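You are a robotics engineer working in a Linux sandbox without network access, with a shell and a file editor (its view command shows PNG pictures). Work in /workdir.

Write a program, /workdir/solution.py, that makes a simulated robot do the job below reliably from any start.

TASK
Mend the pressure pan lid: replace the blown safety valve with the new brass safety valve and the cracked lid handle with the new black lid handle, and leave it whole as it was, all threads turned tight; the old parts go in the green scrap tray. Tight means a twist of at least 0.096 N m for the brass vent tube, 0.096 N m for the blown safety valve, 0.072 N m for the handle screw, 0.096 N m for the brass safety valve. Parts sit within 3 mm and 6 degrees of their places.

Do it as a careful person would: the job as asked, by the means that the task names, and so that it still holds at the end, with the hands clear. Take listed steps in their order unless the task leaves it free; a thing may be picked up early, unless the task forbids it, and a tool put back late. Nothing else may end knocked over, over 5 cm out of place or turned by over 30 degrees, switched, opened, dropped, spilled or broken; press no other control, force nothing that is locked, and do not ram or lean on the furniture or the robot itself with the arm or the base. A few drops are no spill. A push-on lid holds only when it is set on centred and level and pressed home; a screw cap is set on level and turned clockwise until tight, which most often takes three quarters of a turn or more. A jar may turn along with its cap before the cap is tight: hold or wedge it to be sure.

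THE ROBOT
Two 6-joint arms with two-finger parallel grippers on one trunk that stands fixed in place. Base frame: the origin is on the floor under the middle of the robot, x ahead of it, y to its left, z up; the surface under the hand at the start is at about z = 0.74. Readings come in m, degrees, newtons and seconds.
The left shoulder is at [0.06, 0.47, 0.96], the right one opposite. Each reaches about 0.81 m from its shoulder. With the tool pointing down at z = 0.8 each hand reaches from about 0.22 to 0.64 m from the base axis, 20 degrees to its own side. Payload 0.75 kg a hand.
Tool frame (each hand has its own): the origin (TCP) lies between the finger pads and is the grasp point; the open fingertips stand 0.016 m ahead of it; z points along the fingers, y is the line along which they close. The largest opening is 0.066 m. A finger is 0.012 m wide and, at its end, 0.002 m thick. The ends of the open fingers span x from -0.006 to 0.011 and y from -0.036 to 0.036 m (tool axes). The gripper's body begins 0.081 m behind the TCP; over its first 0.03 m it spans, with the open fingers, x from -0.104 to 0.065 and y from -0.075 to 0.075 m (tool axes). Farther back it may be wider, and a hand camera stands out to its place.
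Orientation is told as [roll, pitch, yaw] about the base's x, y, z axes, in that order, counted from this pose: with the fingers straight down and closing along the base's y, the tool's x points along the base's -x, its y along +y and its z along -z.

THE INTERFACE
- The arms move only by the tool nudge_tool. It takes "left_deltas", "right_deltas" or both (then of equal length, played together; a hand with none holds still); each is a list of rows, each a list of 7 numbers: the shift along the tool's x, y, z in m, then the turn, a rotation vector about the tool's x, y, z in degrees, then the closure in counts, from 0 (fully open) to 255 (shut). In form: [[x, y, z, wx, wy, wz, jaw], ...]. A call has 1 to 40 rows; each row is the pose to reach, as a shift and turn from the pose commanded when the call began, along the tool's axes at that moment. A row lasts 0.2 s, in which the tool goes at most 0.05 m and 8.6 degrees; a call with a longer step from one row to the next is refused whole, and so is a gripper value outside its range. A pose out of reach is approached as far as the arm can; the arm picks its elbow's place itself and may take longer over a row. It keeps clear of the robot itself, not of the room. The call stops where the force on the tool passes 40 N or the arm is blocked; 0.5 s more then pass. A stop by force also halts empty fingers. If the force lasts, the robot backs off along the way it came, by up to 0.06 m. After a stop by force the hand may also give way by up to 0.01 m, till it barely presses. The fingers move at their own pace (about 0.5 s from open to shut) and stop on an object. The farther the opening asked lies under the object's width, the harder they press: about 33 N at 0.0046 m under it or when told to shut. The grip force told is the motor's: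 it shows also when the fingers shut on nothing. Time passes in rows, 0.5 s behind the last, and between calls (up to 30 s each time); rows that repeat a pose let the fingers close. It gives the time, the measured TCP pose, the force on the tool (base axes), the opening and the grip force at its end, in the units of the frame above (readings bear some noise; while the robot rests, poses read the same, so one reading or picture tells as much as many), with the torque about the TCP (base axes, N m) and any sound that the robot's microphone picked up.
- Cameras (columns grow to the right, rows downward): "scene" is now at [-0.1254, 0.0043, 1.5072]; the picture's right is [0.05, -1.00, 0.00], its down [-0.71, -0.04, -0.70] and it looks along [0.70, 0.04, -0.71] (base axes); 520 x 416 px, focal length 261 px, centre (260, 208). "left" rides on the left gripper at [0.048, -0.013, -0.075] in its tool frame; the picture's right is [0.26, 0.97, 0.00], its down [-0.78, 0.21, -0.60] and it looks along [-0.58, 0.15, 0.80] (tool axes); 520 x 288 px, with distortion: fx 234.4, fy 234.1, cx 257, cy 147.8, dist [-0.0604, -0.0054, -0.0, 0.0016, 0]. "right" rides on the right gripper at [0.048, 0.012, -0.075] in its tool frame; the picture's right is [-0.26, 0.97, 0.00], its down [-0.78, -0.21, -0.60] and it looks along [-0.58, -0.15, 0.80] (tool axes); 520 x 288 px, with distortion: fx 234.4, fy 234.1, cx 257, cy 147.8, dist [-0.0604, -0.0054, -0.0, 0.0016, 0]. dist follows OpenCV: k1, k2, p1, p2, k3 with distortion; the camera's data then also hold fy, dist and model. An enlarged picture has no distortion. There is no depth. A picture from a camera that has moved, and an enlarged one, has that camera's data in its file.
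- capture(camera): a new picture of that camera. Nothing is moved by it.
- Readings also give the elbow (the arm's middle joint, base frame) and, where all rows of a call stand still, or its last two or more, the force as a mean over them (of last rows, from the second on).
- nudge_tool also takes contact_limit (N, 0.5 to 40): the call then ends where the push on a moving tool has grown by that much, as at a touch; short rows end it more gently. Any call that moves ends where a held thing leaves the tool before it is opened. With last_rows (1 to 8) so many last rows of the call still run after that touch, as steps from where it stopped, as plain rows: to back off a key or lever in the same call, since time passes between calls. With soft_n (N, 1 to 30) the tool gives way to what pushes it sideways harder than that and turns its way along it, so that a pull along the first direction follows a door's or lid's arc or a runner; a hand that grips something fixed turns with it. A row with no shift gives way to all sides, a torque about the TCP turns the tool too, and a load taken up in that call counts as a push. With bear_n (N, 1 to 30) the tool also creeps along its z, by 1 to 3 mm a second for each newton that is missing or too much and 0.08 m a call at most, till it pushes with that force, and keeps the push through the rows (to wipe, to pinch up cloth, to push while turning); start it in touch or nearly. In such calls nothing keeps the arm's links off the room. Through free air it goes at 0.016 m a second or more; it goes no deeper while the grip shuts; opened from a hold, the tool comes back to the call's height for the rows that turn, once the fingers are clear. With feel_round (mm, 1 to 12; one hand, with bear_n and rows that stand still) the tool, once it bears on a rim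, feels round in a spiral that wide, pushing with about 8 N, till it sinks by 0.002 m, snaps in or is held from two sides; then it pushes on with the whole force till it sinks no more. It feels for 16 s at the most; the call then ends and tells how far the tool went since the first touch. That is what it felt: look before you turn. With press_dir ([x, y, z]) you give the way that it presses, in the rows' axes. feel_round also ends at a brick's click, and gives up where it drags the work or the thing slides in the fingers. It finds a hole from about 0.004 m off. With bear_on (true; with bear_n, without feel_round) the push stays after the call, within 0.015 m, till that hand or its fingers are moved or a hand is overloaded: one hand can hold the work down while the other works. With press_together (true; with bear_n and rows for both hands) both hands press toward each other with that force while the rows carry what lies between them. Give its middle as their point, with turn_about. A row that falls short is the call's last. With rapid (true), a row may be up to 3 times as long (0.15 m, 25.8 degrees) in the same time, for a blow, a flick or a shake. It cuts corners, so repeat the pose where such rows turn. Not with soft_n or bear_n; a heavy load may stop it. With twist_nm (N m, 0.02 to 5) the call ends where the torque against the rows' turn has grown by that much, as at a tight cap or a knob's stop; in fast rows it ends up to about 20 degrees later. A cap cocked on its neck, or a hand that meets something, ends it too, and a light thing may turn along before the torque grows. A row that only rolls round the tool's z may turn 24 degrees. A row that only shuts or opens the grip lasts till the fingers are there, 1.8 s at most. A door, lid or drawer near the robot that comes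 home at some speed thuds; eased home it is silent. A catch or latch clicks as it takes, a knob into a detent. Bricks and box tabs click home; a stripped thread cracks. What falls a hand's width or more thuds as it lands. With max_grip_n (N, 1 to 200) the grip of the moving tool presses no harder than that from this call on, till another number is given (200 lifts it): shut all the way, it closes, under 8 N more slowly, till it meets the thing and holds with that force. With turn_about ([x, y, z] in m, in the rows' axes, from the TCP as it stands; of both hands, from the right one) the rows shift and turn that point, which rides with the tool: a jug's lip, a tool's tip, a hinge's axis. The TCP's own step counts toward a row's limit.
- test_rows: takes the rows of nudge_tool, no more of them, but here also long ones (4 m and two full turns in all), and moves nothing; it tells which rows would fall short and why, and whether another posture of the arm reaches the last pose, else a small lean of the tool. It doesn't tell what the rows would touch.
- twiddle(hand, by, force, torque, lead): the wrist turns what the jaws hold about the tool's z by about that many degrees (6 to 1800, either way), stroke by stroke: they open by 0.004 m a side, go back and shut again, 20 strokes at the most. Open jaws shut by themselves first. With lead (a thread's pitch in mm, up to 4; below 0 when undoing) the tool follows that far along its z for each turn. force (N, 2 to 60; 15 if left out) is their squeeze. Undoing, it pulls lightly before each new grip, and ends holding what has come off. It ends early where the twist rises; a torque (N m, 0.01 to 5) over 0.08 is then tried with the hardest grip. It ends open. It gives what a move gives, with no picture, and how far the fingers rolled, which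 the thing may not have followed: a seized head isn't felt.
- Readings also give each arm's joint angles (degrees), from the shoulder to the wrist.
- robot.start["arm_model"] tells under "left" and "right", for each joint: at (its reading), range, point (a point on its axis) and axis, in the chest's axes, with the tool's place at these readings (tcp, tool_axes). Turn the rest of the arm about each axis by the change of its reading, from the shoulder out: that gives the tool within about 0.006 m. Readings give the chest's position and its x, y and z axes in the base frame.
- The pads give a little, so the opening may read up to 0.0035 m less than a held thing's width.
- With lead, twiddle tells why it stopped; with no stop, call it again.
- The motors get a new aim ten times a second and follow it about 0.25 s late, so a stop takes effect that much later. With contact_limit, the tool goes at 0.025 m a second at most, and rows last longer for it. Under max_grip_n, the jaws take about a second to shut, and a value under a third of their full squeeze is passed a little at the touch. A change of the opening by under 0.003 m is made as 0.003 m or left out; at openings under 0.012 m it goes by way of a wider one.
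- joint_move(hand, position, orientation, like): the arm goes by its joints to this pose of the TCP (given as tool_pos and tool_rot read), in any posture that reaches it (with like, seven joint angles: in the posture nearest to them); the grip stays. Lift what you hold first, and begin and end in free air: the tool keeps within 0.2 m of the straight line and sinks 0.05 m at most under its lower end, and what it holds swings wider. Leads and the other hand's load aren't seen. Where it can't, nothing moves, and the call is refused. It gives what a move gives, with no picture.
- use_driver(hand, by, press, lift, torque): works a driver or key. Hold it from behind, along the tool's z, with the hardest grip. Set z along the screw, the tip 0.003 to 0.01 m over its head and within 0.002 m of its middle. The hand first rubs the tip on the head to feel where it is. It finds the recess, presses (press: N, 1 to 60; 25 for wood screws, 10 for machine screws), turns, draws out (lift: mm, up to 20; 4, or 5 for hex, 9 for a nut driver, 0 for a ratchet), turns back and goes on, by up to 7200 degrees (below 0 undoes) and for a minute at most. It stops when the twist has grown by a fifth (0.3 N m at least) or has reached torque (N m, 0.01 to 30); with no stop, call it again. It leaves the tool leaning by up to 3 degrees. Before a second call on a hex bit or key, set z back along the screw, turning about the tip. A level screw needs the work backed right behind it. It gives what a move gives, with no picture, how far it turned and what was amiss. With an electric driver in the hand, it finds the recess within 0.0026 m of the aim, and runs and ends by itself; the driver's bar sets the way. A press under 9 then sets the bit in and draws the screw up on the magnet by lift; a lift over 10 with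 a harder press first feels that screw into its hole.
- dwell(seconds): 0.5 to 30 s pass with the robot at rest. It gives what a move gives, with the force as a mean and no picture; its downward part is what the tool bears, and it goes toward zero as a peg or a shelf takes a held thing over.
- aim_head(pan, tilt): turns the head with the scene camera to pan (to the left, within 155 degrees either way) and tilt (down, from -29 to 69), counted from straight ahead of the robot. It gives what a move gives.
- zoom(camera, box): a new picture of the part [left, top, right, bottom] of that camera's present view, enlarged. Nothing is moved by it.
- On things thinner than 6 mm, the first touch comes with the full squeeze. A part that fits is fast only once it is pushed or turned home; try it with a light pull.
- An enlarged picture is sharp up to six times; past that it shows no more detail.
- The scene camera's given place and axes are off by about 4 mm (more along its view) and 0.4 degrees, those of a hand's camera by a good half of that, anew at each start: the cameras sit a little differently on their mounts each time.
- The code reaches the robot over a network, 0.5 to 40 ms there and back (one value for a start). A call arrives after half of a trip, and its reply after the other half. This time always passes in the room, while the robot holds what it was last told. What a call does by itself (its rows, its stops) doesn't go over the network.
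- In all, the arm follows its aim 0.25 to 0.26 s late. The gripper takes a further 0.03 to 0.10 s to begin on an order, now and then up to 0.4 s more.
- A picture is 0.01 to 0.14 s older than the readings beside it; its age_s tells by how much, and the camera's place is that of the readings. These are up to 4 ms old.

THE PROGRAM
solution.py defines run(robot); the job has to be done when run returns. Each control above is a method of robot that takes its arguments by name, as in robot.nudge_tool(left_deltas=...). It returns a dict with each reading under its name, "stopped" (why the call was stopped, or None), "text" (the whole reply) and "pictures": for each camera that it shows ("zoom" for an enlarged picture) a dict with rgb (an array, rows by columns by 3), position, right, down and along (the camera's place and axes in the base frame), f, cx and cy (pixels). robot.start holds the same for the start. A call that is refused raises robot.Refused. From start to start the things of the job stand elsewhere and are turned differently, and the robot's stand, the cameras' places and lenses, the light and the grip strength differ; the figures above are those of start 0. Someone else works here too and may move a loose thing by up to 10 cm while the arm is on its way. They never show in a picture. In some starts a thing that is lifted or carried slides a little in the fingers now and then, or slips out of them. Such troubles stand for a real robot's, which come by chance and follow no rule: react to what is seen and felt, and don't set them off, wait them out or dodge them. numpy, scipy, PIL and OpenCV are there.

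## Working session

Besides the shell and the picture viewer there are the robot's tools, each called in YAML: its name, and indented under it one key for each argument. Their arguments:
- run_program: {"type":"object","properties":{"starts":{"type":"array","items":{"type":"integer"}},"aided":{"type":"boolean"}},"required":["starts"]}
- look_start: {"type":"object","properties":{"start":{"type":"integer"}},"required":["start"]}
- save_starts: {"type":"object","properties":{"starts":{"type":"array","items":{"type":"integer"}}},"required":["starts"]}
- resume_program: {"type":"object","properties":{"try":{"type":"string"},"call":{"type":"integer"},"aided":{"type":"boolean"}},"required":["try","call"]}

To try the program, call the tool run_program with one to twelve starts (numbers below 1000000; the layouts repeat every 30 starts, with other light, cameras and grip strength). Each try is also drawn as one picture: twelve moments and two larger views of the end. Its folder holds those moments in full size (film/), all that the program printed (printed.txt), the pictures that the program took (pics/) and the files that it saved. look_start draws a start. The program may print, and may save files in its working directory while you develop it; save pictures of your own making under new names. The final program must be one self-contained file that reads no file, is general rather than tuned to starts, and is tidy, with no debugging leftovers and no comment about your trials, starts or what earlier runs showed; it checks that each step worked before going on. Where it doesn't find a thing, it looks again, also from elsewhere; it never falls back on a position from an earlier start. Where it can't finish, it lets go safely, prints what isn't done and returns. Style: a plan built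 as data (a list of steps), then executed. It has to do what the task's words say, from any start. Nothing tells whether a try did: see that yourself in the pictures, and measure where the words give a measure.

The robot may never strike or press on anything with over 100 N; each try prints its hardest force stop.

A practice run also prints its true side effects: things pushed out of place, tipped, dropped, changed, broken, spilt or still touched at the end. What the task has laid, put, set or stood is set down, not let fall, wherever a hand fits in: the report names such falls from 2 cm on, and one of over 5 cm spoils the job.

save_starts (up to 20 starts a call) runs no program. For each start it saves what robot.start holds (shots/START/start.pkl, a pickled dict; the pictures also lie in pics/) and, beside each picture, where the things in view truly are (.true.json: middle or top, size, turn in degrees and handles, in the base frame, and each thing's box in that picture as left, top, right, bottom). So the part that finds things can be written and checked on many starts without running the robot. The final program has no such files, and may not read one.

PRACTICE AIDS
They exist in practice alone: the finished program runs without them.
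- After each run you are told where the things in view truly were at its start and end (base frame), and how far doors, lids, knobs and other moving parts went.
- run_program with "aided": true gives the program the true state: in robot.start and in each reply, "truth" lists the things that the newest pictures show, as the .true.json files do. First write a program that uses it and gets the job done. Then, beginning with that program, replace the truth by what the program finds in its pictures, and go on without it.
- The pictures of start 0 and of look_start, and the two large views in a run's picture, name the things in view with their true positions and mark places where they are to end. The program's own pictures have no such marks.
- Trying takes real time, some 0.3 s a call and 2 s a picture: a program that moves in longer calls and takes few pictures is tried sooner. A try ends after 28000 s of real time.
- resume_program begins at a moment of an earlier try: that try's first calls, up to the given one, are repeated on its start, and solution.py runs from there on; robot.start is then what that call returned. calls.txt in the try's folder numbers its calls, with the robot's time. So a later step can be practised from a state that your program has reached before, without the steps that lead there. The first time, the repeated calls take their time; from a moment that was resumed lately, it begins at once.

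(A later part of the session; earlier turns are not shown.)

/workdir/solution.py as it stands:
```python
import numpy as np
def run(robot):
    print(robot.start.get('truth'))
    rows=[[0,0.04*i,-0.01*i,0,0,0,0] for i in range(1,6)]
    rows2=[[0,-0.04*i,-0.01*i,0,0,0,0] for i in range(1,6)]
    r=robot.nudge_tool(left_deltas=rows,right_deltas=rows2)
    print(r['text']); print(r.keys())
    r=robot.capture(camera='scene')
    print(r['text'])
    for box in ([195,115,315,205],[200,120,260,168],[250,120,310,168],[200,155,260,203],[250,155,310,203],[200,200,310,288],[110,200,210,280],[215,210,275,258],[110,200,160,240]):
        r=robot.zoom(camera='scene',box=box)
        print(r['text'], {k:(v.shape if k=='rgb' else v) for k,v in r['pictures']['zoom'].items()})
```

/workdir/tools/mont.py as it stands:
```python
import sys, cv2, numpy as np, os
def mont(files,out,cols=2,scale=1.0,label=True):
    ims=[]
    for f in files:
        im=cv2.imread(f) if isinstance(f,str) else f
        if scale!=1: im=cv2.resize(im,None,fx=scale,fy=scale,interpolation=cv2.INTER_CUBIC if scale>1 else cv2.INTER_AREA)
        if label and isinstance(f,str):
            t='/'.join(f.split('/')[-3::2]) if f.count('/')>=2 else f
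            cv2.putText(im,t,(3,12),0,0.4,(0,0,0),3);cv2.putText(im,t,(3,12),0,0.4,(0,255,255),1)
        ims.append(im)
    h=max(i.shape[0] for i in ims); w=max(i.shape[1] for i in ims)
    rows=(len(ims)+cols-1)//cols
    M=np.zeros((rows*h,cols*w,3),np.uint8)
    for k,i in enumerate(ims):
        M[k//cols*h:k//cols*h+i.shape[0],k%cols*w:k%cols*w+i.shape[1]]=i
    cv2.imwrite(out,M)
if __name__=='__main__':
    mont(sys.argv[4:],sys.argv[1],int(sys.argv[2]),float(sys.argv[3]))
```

View /workdir/view/a.png

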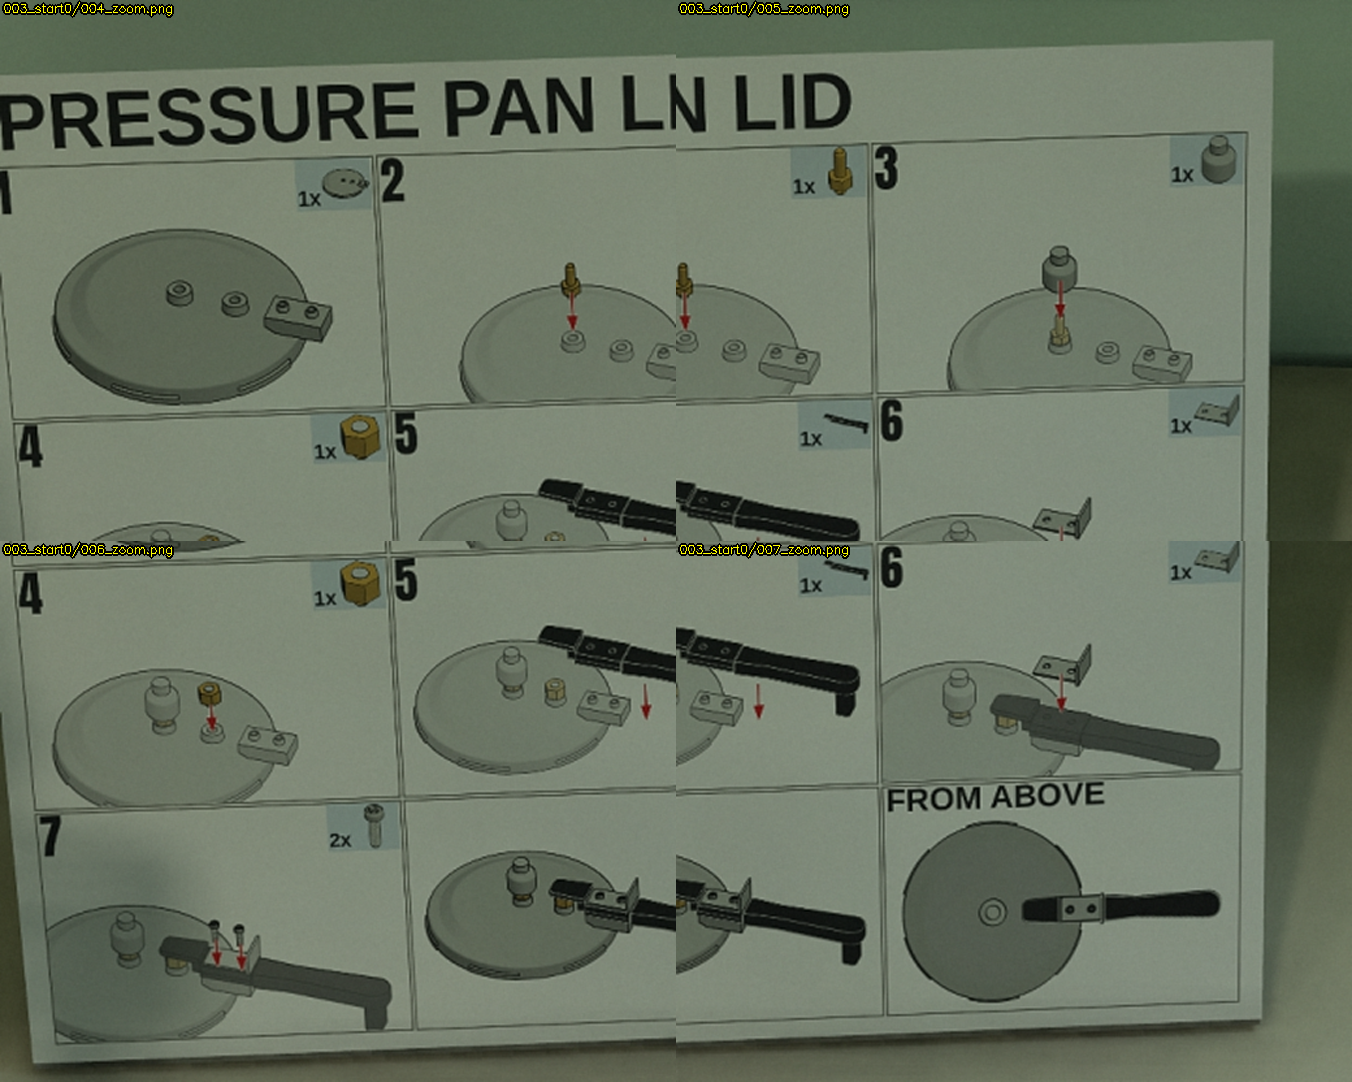

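View /workdir/view/b.png

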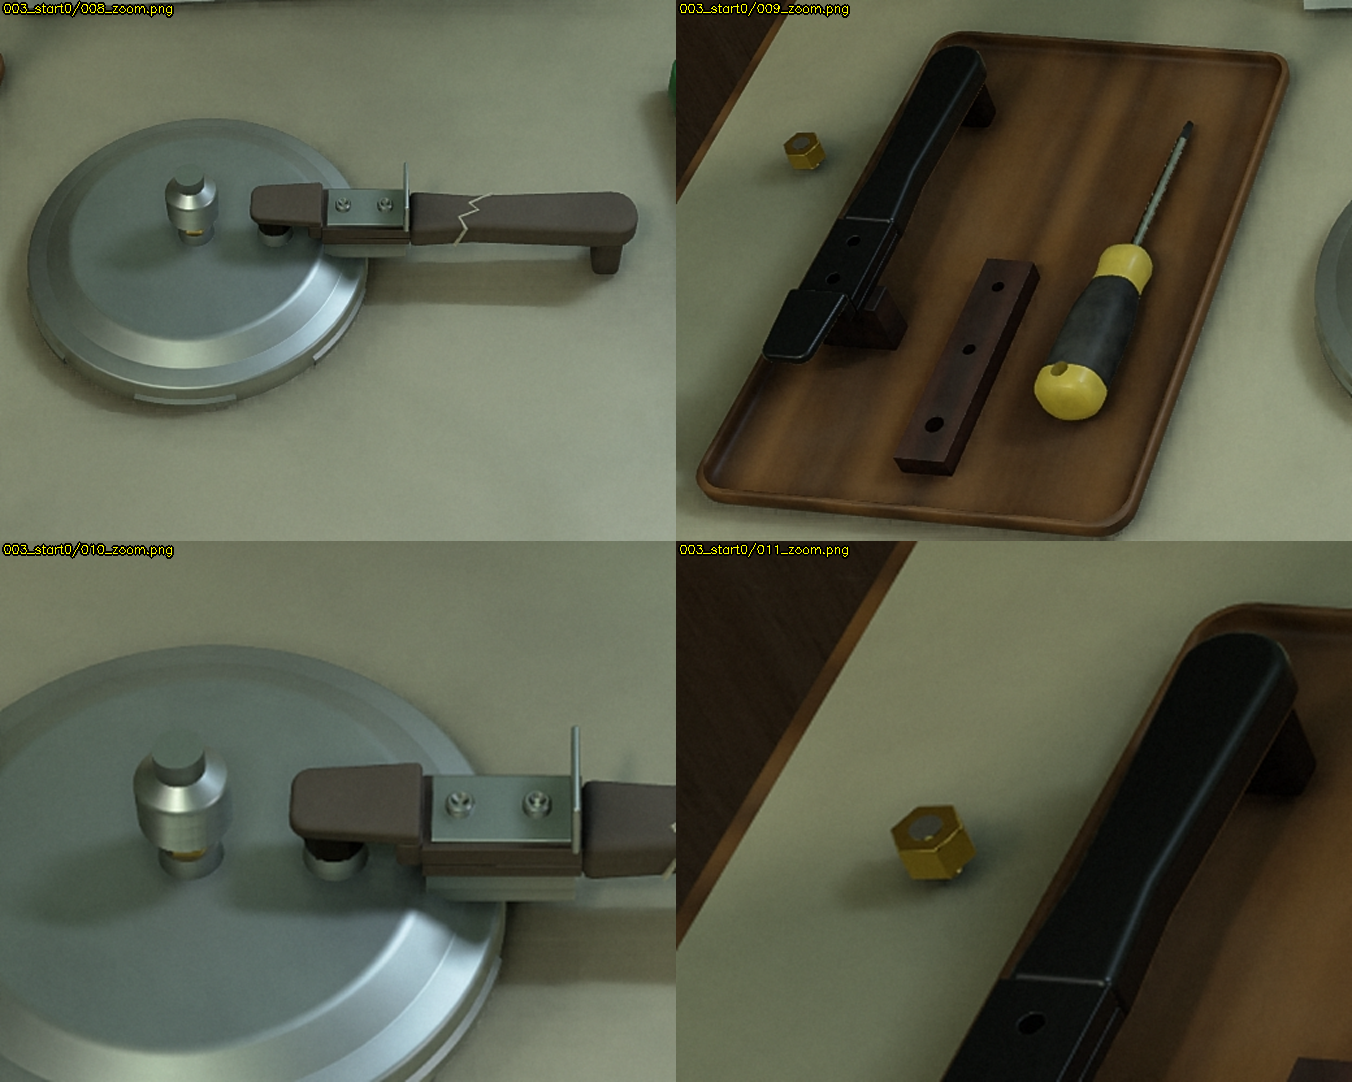

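```bash
cd /workdir; python3 - <<'EOF'
import json,pickle
for s in range(20):
    T={}
    for c in ('scene','left','right'):
        for t in json.load(open(f'shots/{s}/pics/000_{c}.true.json'))['things']:
            T.setdefault((t['name'],tuple(t.get('centre',t.get('top')))),t)
    d=pickle.load(open(f'shots/{s}/start.pkl','rb'))
    print('--',s,d['pictures']['scene']['position'],round(d['pictures']['scene']['f']),d['pictures']['left']['f'],d['pictures']['right']['f'])
    print('; '.join(f"{k[0].replace('pressure pan ','').replace('lid handle','H')} {list(k[1])} {t['yaw']:.0f}" + (f" tilt{t['tilt']}" if t.get('tilt') else '') for k,t in T.items() if k[0] not in('scrap tray','steel hand guard','small whistle weight','handle screw','cracked lid handle')))
EOF
python3 tools/mont.py view/a.png 4 0.75 $(for s in $(seq 0 19); do echo shots/$s/pics/000_scene.png; done)
```

```text
-- 0 [-0.1254  0.0043  1.5072] 261 234.4 234.4
lid [0.438, 0.129, 0.76] -87; black H [0.442, 0.469, 0.773] -2; green scrap tray [0.463, -0.25, 0.755] -79; cross screwdriver [0.437, 0.343, 0.759] -2; repair tray [0.44, 0.405, 0.76] -92
-- 1 [-0.1329  0.0072  1.4966] 238 234.4 234.4
lid [0.484, 0.082, 0.76] -119; black H [0.471, 0.443, 0.773] 7; green scrap tray [0.469, -0.243, 0.755] -87; cross screwdriver [0.486, 0.317, 0.759] 7
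-- 2 [-0.1268  0.008   1.5054] 263 234.4 234.4
lid [0.449, 0.103, 0.76] -117; black H [0.456, 0.473, 0.773] -3; brass safety valve [0.266, 0.32, 0.749] 134; blown safety valve [0.433, 0.073, 0.779] -117; cross screwdriver [0.45, 0.346, 0.759] -3; repair tray [0.453, 0.408, 0.76] -93; green scrap tray [0.442, -0.237, 0.755] -82
-- 3 [-0.1379  0.0091  1.491 ] 216 234.4 234.4
lid [0.43, 0.115, 0.76] -57; black H [0.455, 0.471, 0.773] -4; brass safety valve [0.409, 0.578, 0.749] 77 tilt90; cross screwdriver [0.446, 0.344, 0.759] -4; repair tray [0.45, 0.406, 0.76] -94; green scrap tray [0.433, -0.207, 0.755] -91; pan lid leaflet [0.749, 0.076, 0.873] -86
-- 4 [-0.126   0.0032  1.5063] 224 234.4 234.4
lid [0.443, 0.066, 0.76] -122; black H [0.512, 0.435, 0.773] 2; brass safety valve [0.37, 0.379, 0.753] -92 tilt44; green scrap tray [0.53, -0.251, 0.755] -89; cross screwdriver [0.517, 0.308, 0.759] 2
-- 5 [-0.1414  0.0214  1.4903] 259 234.4 234.4
lid [0.421, 0.212, 0.76] -87; black H [0.46, 0.572, 0.773] -2; brass vent tube [0.42, 0.224, 0.787] -87; brass safety valve [0.311, 0.43, 0.753] -100; blown safety valve [0.422, 0.178, 0.779] -87; green scrap tray [0.437, -0.151, 0.755] -87; cross screwdriver [0.456, 0.445, 0.759] -2; repair tray [0.458, 0.507, 0.76] -92
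-- 6 [-1.2470e-01 -1.4000e-03  1.5084e+00] 211 234.4 234.4
lid [0.467, 0.08, 0.76] -109; black H [0.429, 0.436, 0.773] 6; brass safety valve [0.304, 0.38, 0.753] 146; cross screwdriver [0.443, 0.309, 0.759] 6; green scrap tray [0.426, -0.296, 0.755] -94
-- 7 [-0.1263  0.0114  1.5069] 240 234.4 234.4
lid [0.421, 0.051, 0.76] -119; black H [0.399, 0.408, 0.773] 0; brass safety valve [0.404, 0.475, 0.749] -7; green scrap tray [0.425, -0.293, 0.755] -90; cross screwdriver [0.399, 0.281, 0.759] 0; repair tray [0.399, 0.343, 0.76] -90
-- 8 [-0.1405  0.0171  1.4899] 266 234.4 234.4
lid [0.406, 0.211, 0.76] -65; black H [0.442, 0.571, 0.773] 6; brass vent tube [0.401, 0.222, 0.787] -65; brass safety valve [0.464, 0.425, 0.758] -126 tilt134; blown safety valve [0.421, 0.18, 0.779] -65; green scrap tray [0.472, -0.132, 0.755] -90; cross screwdriver [0.454, 0.444, 0.759] 5; repair tray [0.449, 0.506, 0.76] -85
-- 9 [-0.1278  0.0315  1.5058] 224 234.4 234.4
lid [0.471, 0.181, 0.76] -70; black H [0.499, 0.513, 0.773] -1; brass vent tube [0.467, 0.192, 0.787] -70; brass safety valve [0.447, 0.574, 0.749] 134 tilt90; blown safety valve [0.483, 0.149, 0.779] -70; green scrap tray [0.487, -0.151, 0.755] -90; cross screwdriver [0.498, 0.386, 0.759] -1; repair tray [0.499, 0.448, 0.76] -91
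-- 10 [-0.1311  0.0098  1.4994] 223 234.4 234.4
lid [0.497, 0.13, 0.76] -92; black H [0.423, 0.472, 0.773] 6; brass safety valve [0.272, 0.395, 0.762] -60; green scrap tray [0.466, -0.228, 0.755] -91; cross screwdriver [0.436, 0.345, 0.759] 6; repair tray [0.429, 0.407, 0.76] -84
-- 11 [-0.1334  0.0195  1.4988] 238 234.4 234.4
lid [0.473, 0.154, 0.76] -97; black H [0.539, 0.519, 0.773] 1; green scrap tray [0.545, -0.19, 0.755] -90
-- 12 [-0.124   0.0087  1.5105] 204 234.4 234.4
lid [0.51, 0.13, 0.76] -126; black H [0.563, 0.482, 0.773] 1; brass safety valve [0.365, 0.355, 0.749] -165; blown safety valve [0.49, 0.102, 0.779] -126; cross screwdriver [0.566, 0.355, 0.759] 1; repair tray [0.565, 0.417, 0.76] -89; green scrap tray [0.531, -0.251, 0.755] -100
-- 13 [-0.1387  0.016   1.4915] 268 234.4 234.4
lid [0.411, 0.093, 0.76] -115; black H [0.458, 0.483, 0.773] -3; brass safety valve [0.301, 0.504, 0.762] -115; blown safety valve [0.397, 0.062, 0.779] -115; cross screwdriver [0.451, 0.356, 0.759] -3; repair tray [0.454, 0.418, 0.76] -93; green scrap tray [0.449, -0.248, 0.755] -89; pan lid leaflet [0.772, 0.102, 0.873] -84
-- 14 [-0.1379  0.0241  1.4951] 270 234.4 234.4
lid [0.439, 0.225, 0.76] -104; black H [0.453, 0.579, 0.773] -7; brass vent tube [0.442, 0.236, 0.787] -104; brass safety valve [0.518, 0.501, 0.753] 94; green scrap tray [0.431, -0.152, 0.755] -85; cross screwdriver [0.438, 0.453, 0.759] -7; repair tray [0.445, 0.514, 0.76] -97; pan lid leaflet [0.739, 0.131, 0.873] -85
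-- 15 [-0.1398  0.0229  1.4924] 265 234.4 234.4
lid [0.492, 0.209, 0.76] -109; black H [0.495, 0.565, 0.773] 0; brass safety valve [0.312, 0.443, 0.749] -148; blown safety valve [0.481, 0.176, 0.779] -109; cross screwdriver [0.495, 0.438, 0.759] 0; green scrap tray [0.504, -0.139, 0.755] -84; repair tray [0.495, 0.5, 0.76] -90
-- 16 [-0.1283  0.0239  1.5083] 259 234.4 234.4
lid [0.476, 0.149, 0.76] -102; black H [0.437, 0.525, 0.773] -2; brass safety valve [0.316, 0.197, 0.749] -22; green scrap tray [0.475, -0.191, 0.755] -91; cross screwdriver [0.432, 0.398, 0.759] -2
-- 17 [-0.1426  0.0082  1.4862] 197 234.4 234.4
lid [0.413, 0.119, 0.76] -100; black H [0.46, 0.471, 0.773] 0; brass safety valve [0.261, 0.336, 0.749] -28 tilt90; green scrap tray [0.478, -0.244, 0.755] -98; cross screwdriver [0.461, 0.344, 0.759] 0; repair tray [0.461, 0.406, 0.76] -90
-- 18 [-0.1394  0.003   1.4889] 250 234.4 234.4
lid [0.398, 0.109, 0.76] -106; black H [0.449, 0.469, 0.773] 5; brass safety valve [0.403, 0.527, 0.749] -3 tilt90; cross screwdriver [0.46, 0.343, 0.759] 5; green scrap tray [0.424, -0.234, 0.755] -93; repair tray [0.454, 0.405, 0.76] -85
-- 19 [-0.1321  0.007   1.4976] 200 234.4 234.4
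lid [0.446, 0.127, 0.76] -84; black H [0.446, 0.458, 0.773] 1; cross screwdriver [0.448, 0.331, 0.759] 1; green scrap tray [0.448, -0.228, 0.755] -92; repair tray [0.447, 0.393, 0.76] -89
```

View /workdir/view/a.png

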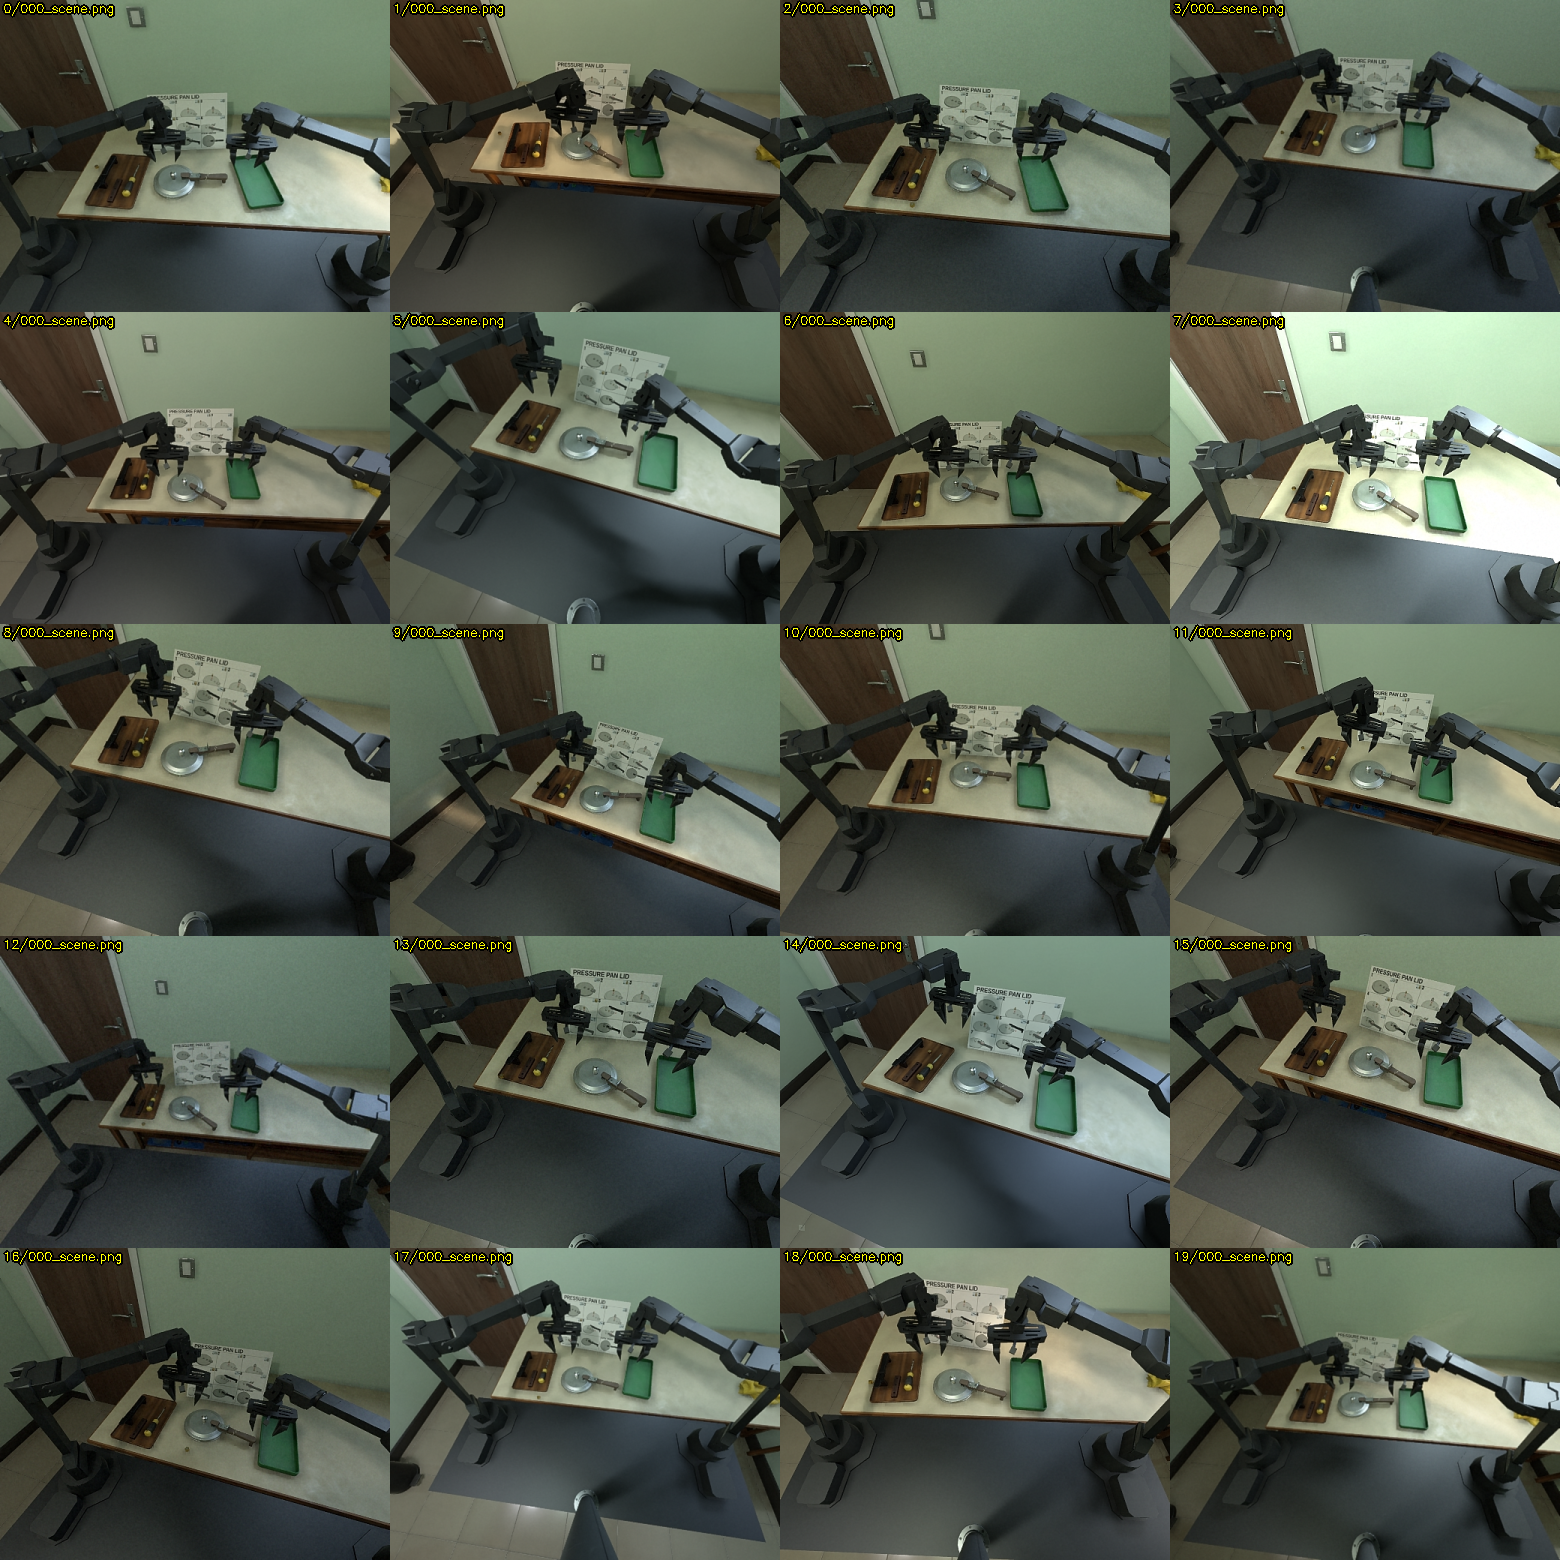

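```bash
cd /workdir; mkdir -p exp; cat > exp/lib0.py <<'EOF'
import numpy as np, cv2, json, time
from scipy.spatial.transform import Rotation as Rot
R0=np.diag([-1.,1,-1])
def rpy(r,p,y): return Rot.from_euler('xyz',[r,p,y],degrees=True).as_matrix()@R0
def rv(v): return Rot.from_rotvec(v,degrees=True).as_matrix()
def vr(R): return Rot.from_matrix(R).as_rotvec(degrees=True)
np.set_printoptions(precision=4,suppress=True,linewidth=170)
class Bot:
    def __init__(s,robot):
        s.r=robot; s.last=robot.start; s.jaw={'left':0,'right':0}; s.n=0
    def call(s,name,**k):
        r=getattr(s.r,name)(**k); s.n+=1
        if 'left_tool_pos' in r: s.last=r
        return r
    def pose(s,h): return np.array(s.last[h+'_tool_pos']), rpy(*s.last[h+'_tool_rot'])
    def rel(s,h,dp,w=(0,0,0),jaw=None,step=0.03,astep=7,hold=0,n=None,**k):
        """shift dp in the base frame, turn w (rotvec, base frame)"""
        p,R=s.pose(h); d=R.T@np.array(dp,float); w=R.T@np.array(w,float)
        if jaw is not None: s.jaw[h]=jaw
        n=n or int(min(40-hold,max(1,np.ceil(np.linalg.norm(d)/step),np.ceil(np.linalg.norm(w)/astep))))
        rows=[[*(d*i/n),*(w*i/n),s.jaw[h]] for i in range(1,n+1)]
        rows+= [rows[-1]]*hold
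        return s.call('nudge_tool',**{h+'_deltas':[[float(x) for x in r] for r in rows]},**k)
    def goto(s,h,p,R,it=2,tol=0.001,**k):
        for i in range(it):
            p0,Rc=s.pose(h); w=vr(R@Rc.T)
            if i and np.linalg.norm(p-p0)<tol and np.linalg.norm(w)<0.5: break
            r=s.rel(h,np.array(p)-p0,w,**k)
            if r['stopped']: print('STOP',r['stopped']); break
        return s.last
    def show(s,h,tag=''):
        L=s.last
        print(tag,'#%d'%s.n,'t',L['t'],L[h+'_tool_pos'],L[h+'_tool_rot'],'F',L[h+'_wrist_force'],'T',L[h+'_torque'],'op',L[h+'_opening'],L[h+'_grip_force'],'q',L[h+'_joint angles'],L.get('stopped') or '')
    def cap(s,c): return s.call('capture',camera=c)
    def zoom(s,c,box): return s.call('zoom',camera=c,box=[float(b) for b in box])
    def zoomat(s,c,pic,P,k=6):
        d=np.array(P)-pic['position']; z=d@pic['along']
        u=pic['cx']+pic['f']*(d@pic['right'])/z; v=pic['cy']+pic['f']*(d@pic['down'])/z
        H,W=pic['rgb'].shape[:2]; w=W/k/2; h=H/k/2
        u=np.clip(u,w,W-w); v=np.clip(v,h,H-h)
        return s.zoom(c,[u-w,v-h,u+w,v+h])
def thing(truth,name):
    return [t for t in truth if t['name']==name]
EOF
cat > exp/e1.py <<'EOF'
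def run(robot):
    b=Bot(robot)
    b.goto('right',np.array([0.3,-0.4,1.05]),rpy(0,0,0),it=1)
    b.goto('left',np.array([0.3,0.15,1.10]),rpy(0,0,0),it=1)
    b.call('aim_head',pan=28,tilt=48)
    r=b.cap('scene'); pic=r['pictures']['scene']
    T=r['truth']
    tray=thing(T,'black lid handle')[0]
    c=np.array(tray['centre'])+[-0.02,-0.06,0]
    r=b.zoomat('scene',pic,c,2.4)
    T=T+r['truth']
    v=thing(T,'brass safety valve')
    print(v[:1])
    if v: b.zoomat('scene',pic,v[0]['centre'],8)
EOF
cat exp/lib0.py exp/e1.py > solution.py
```

```text
(no output)
```

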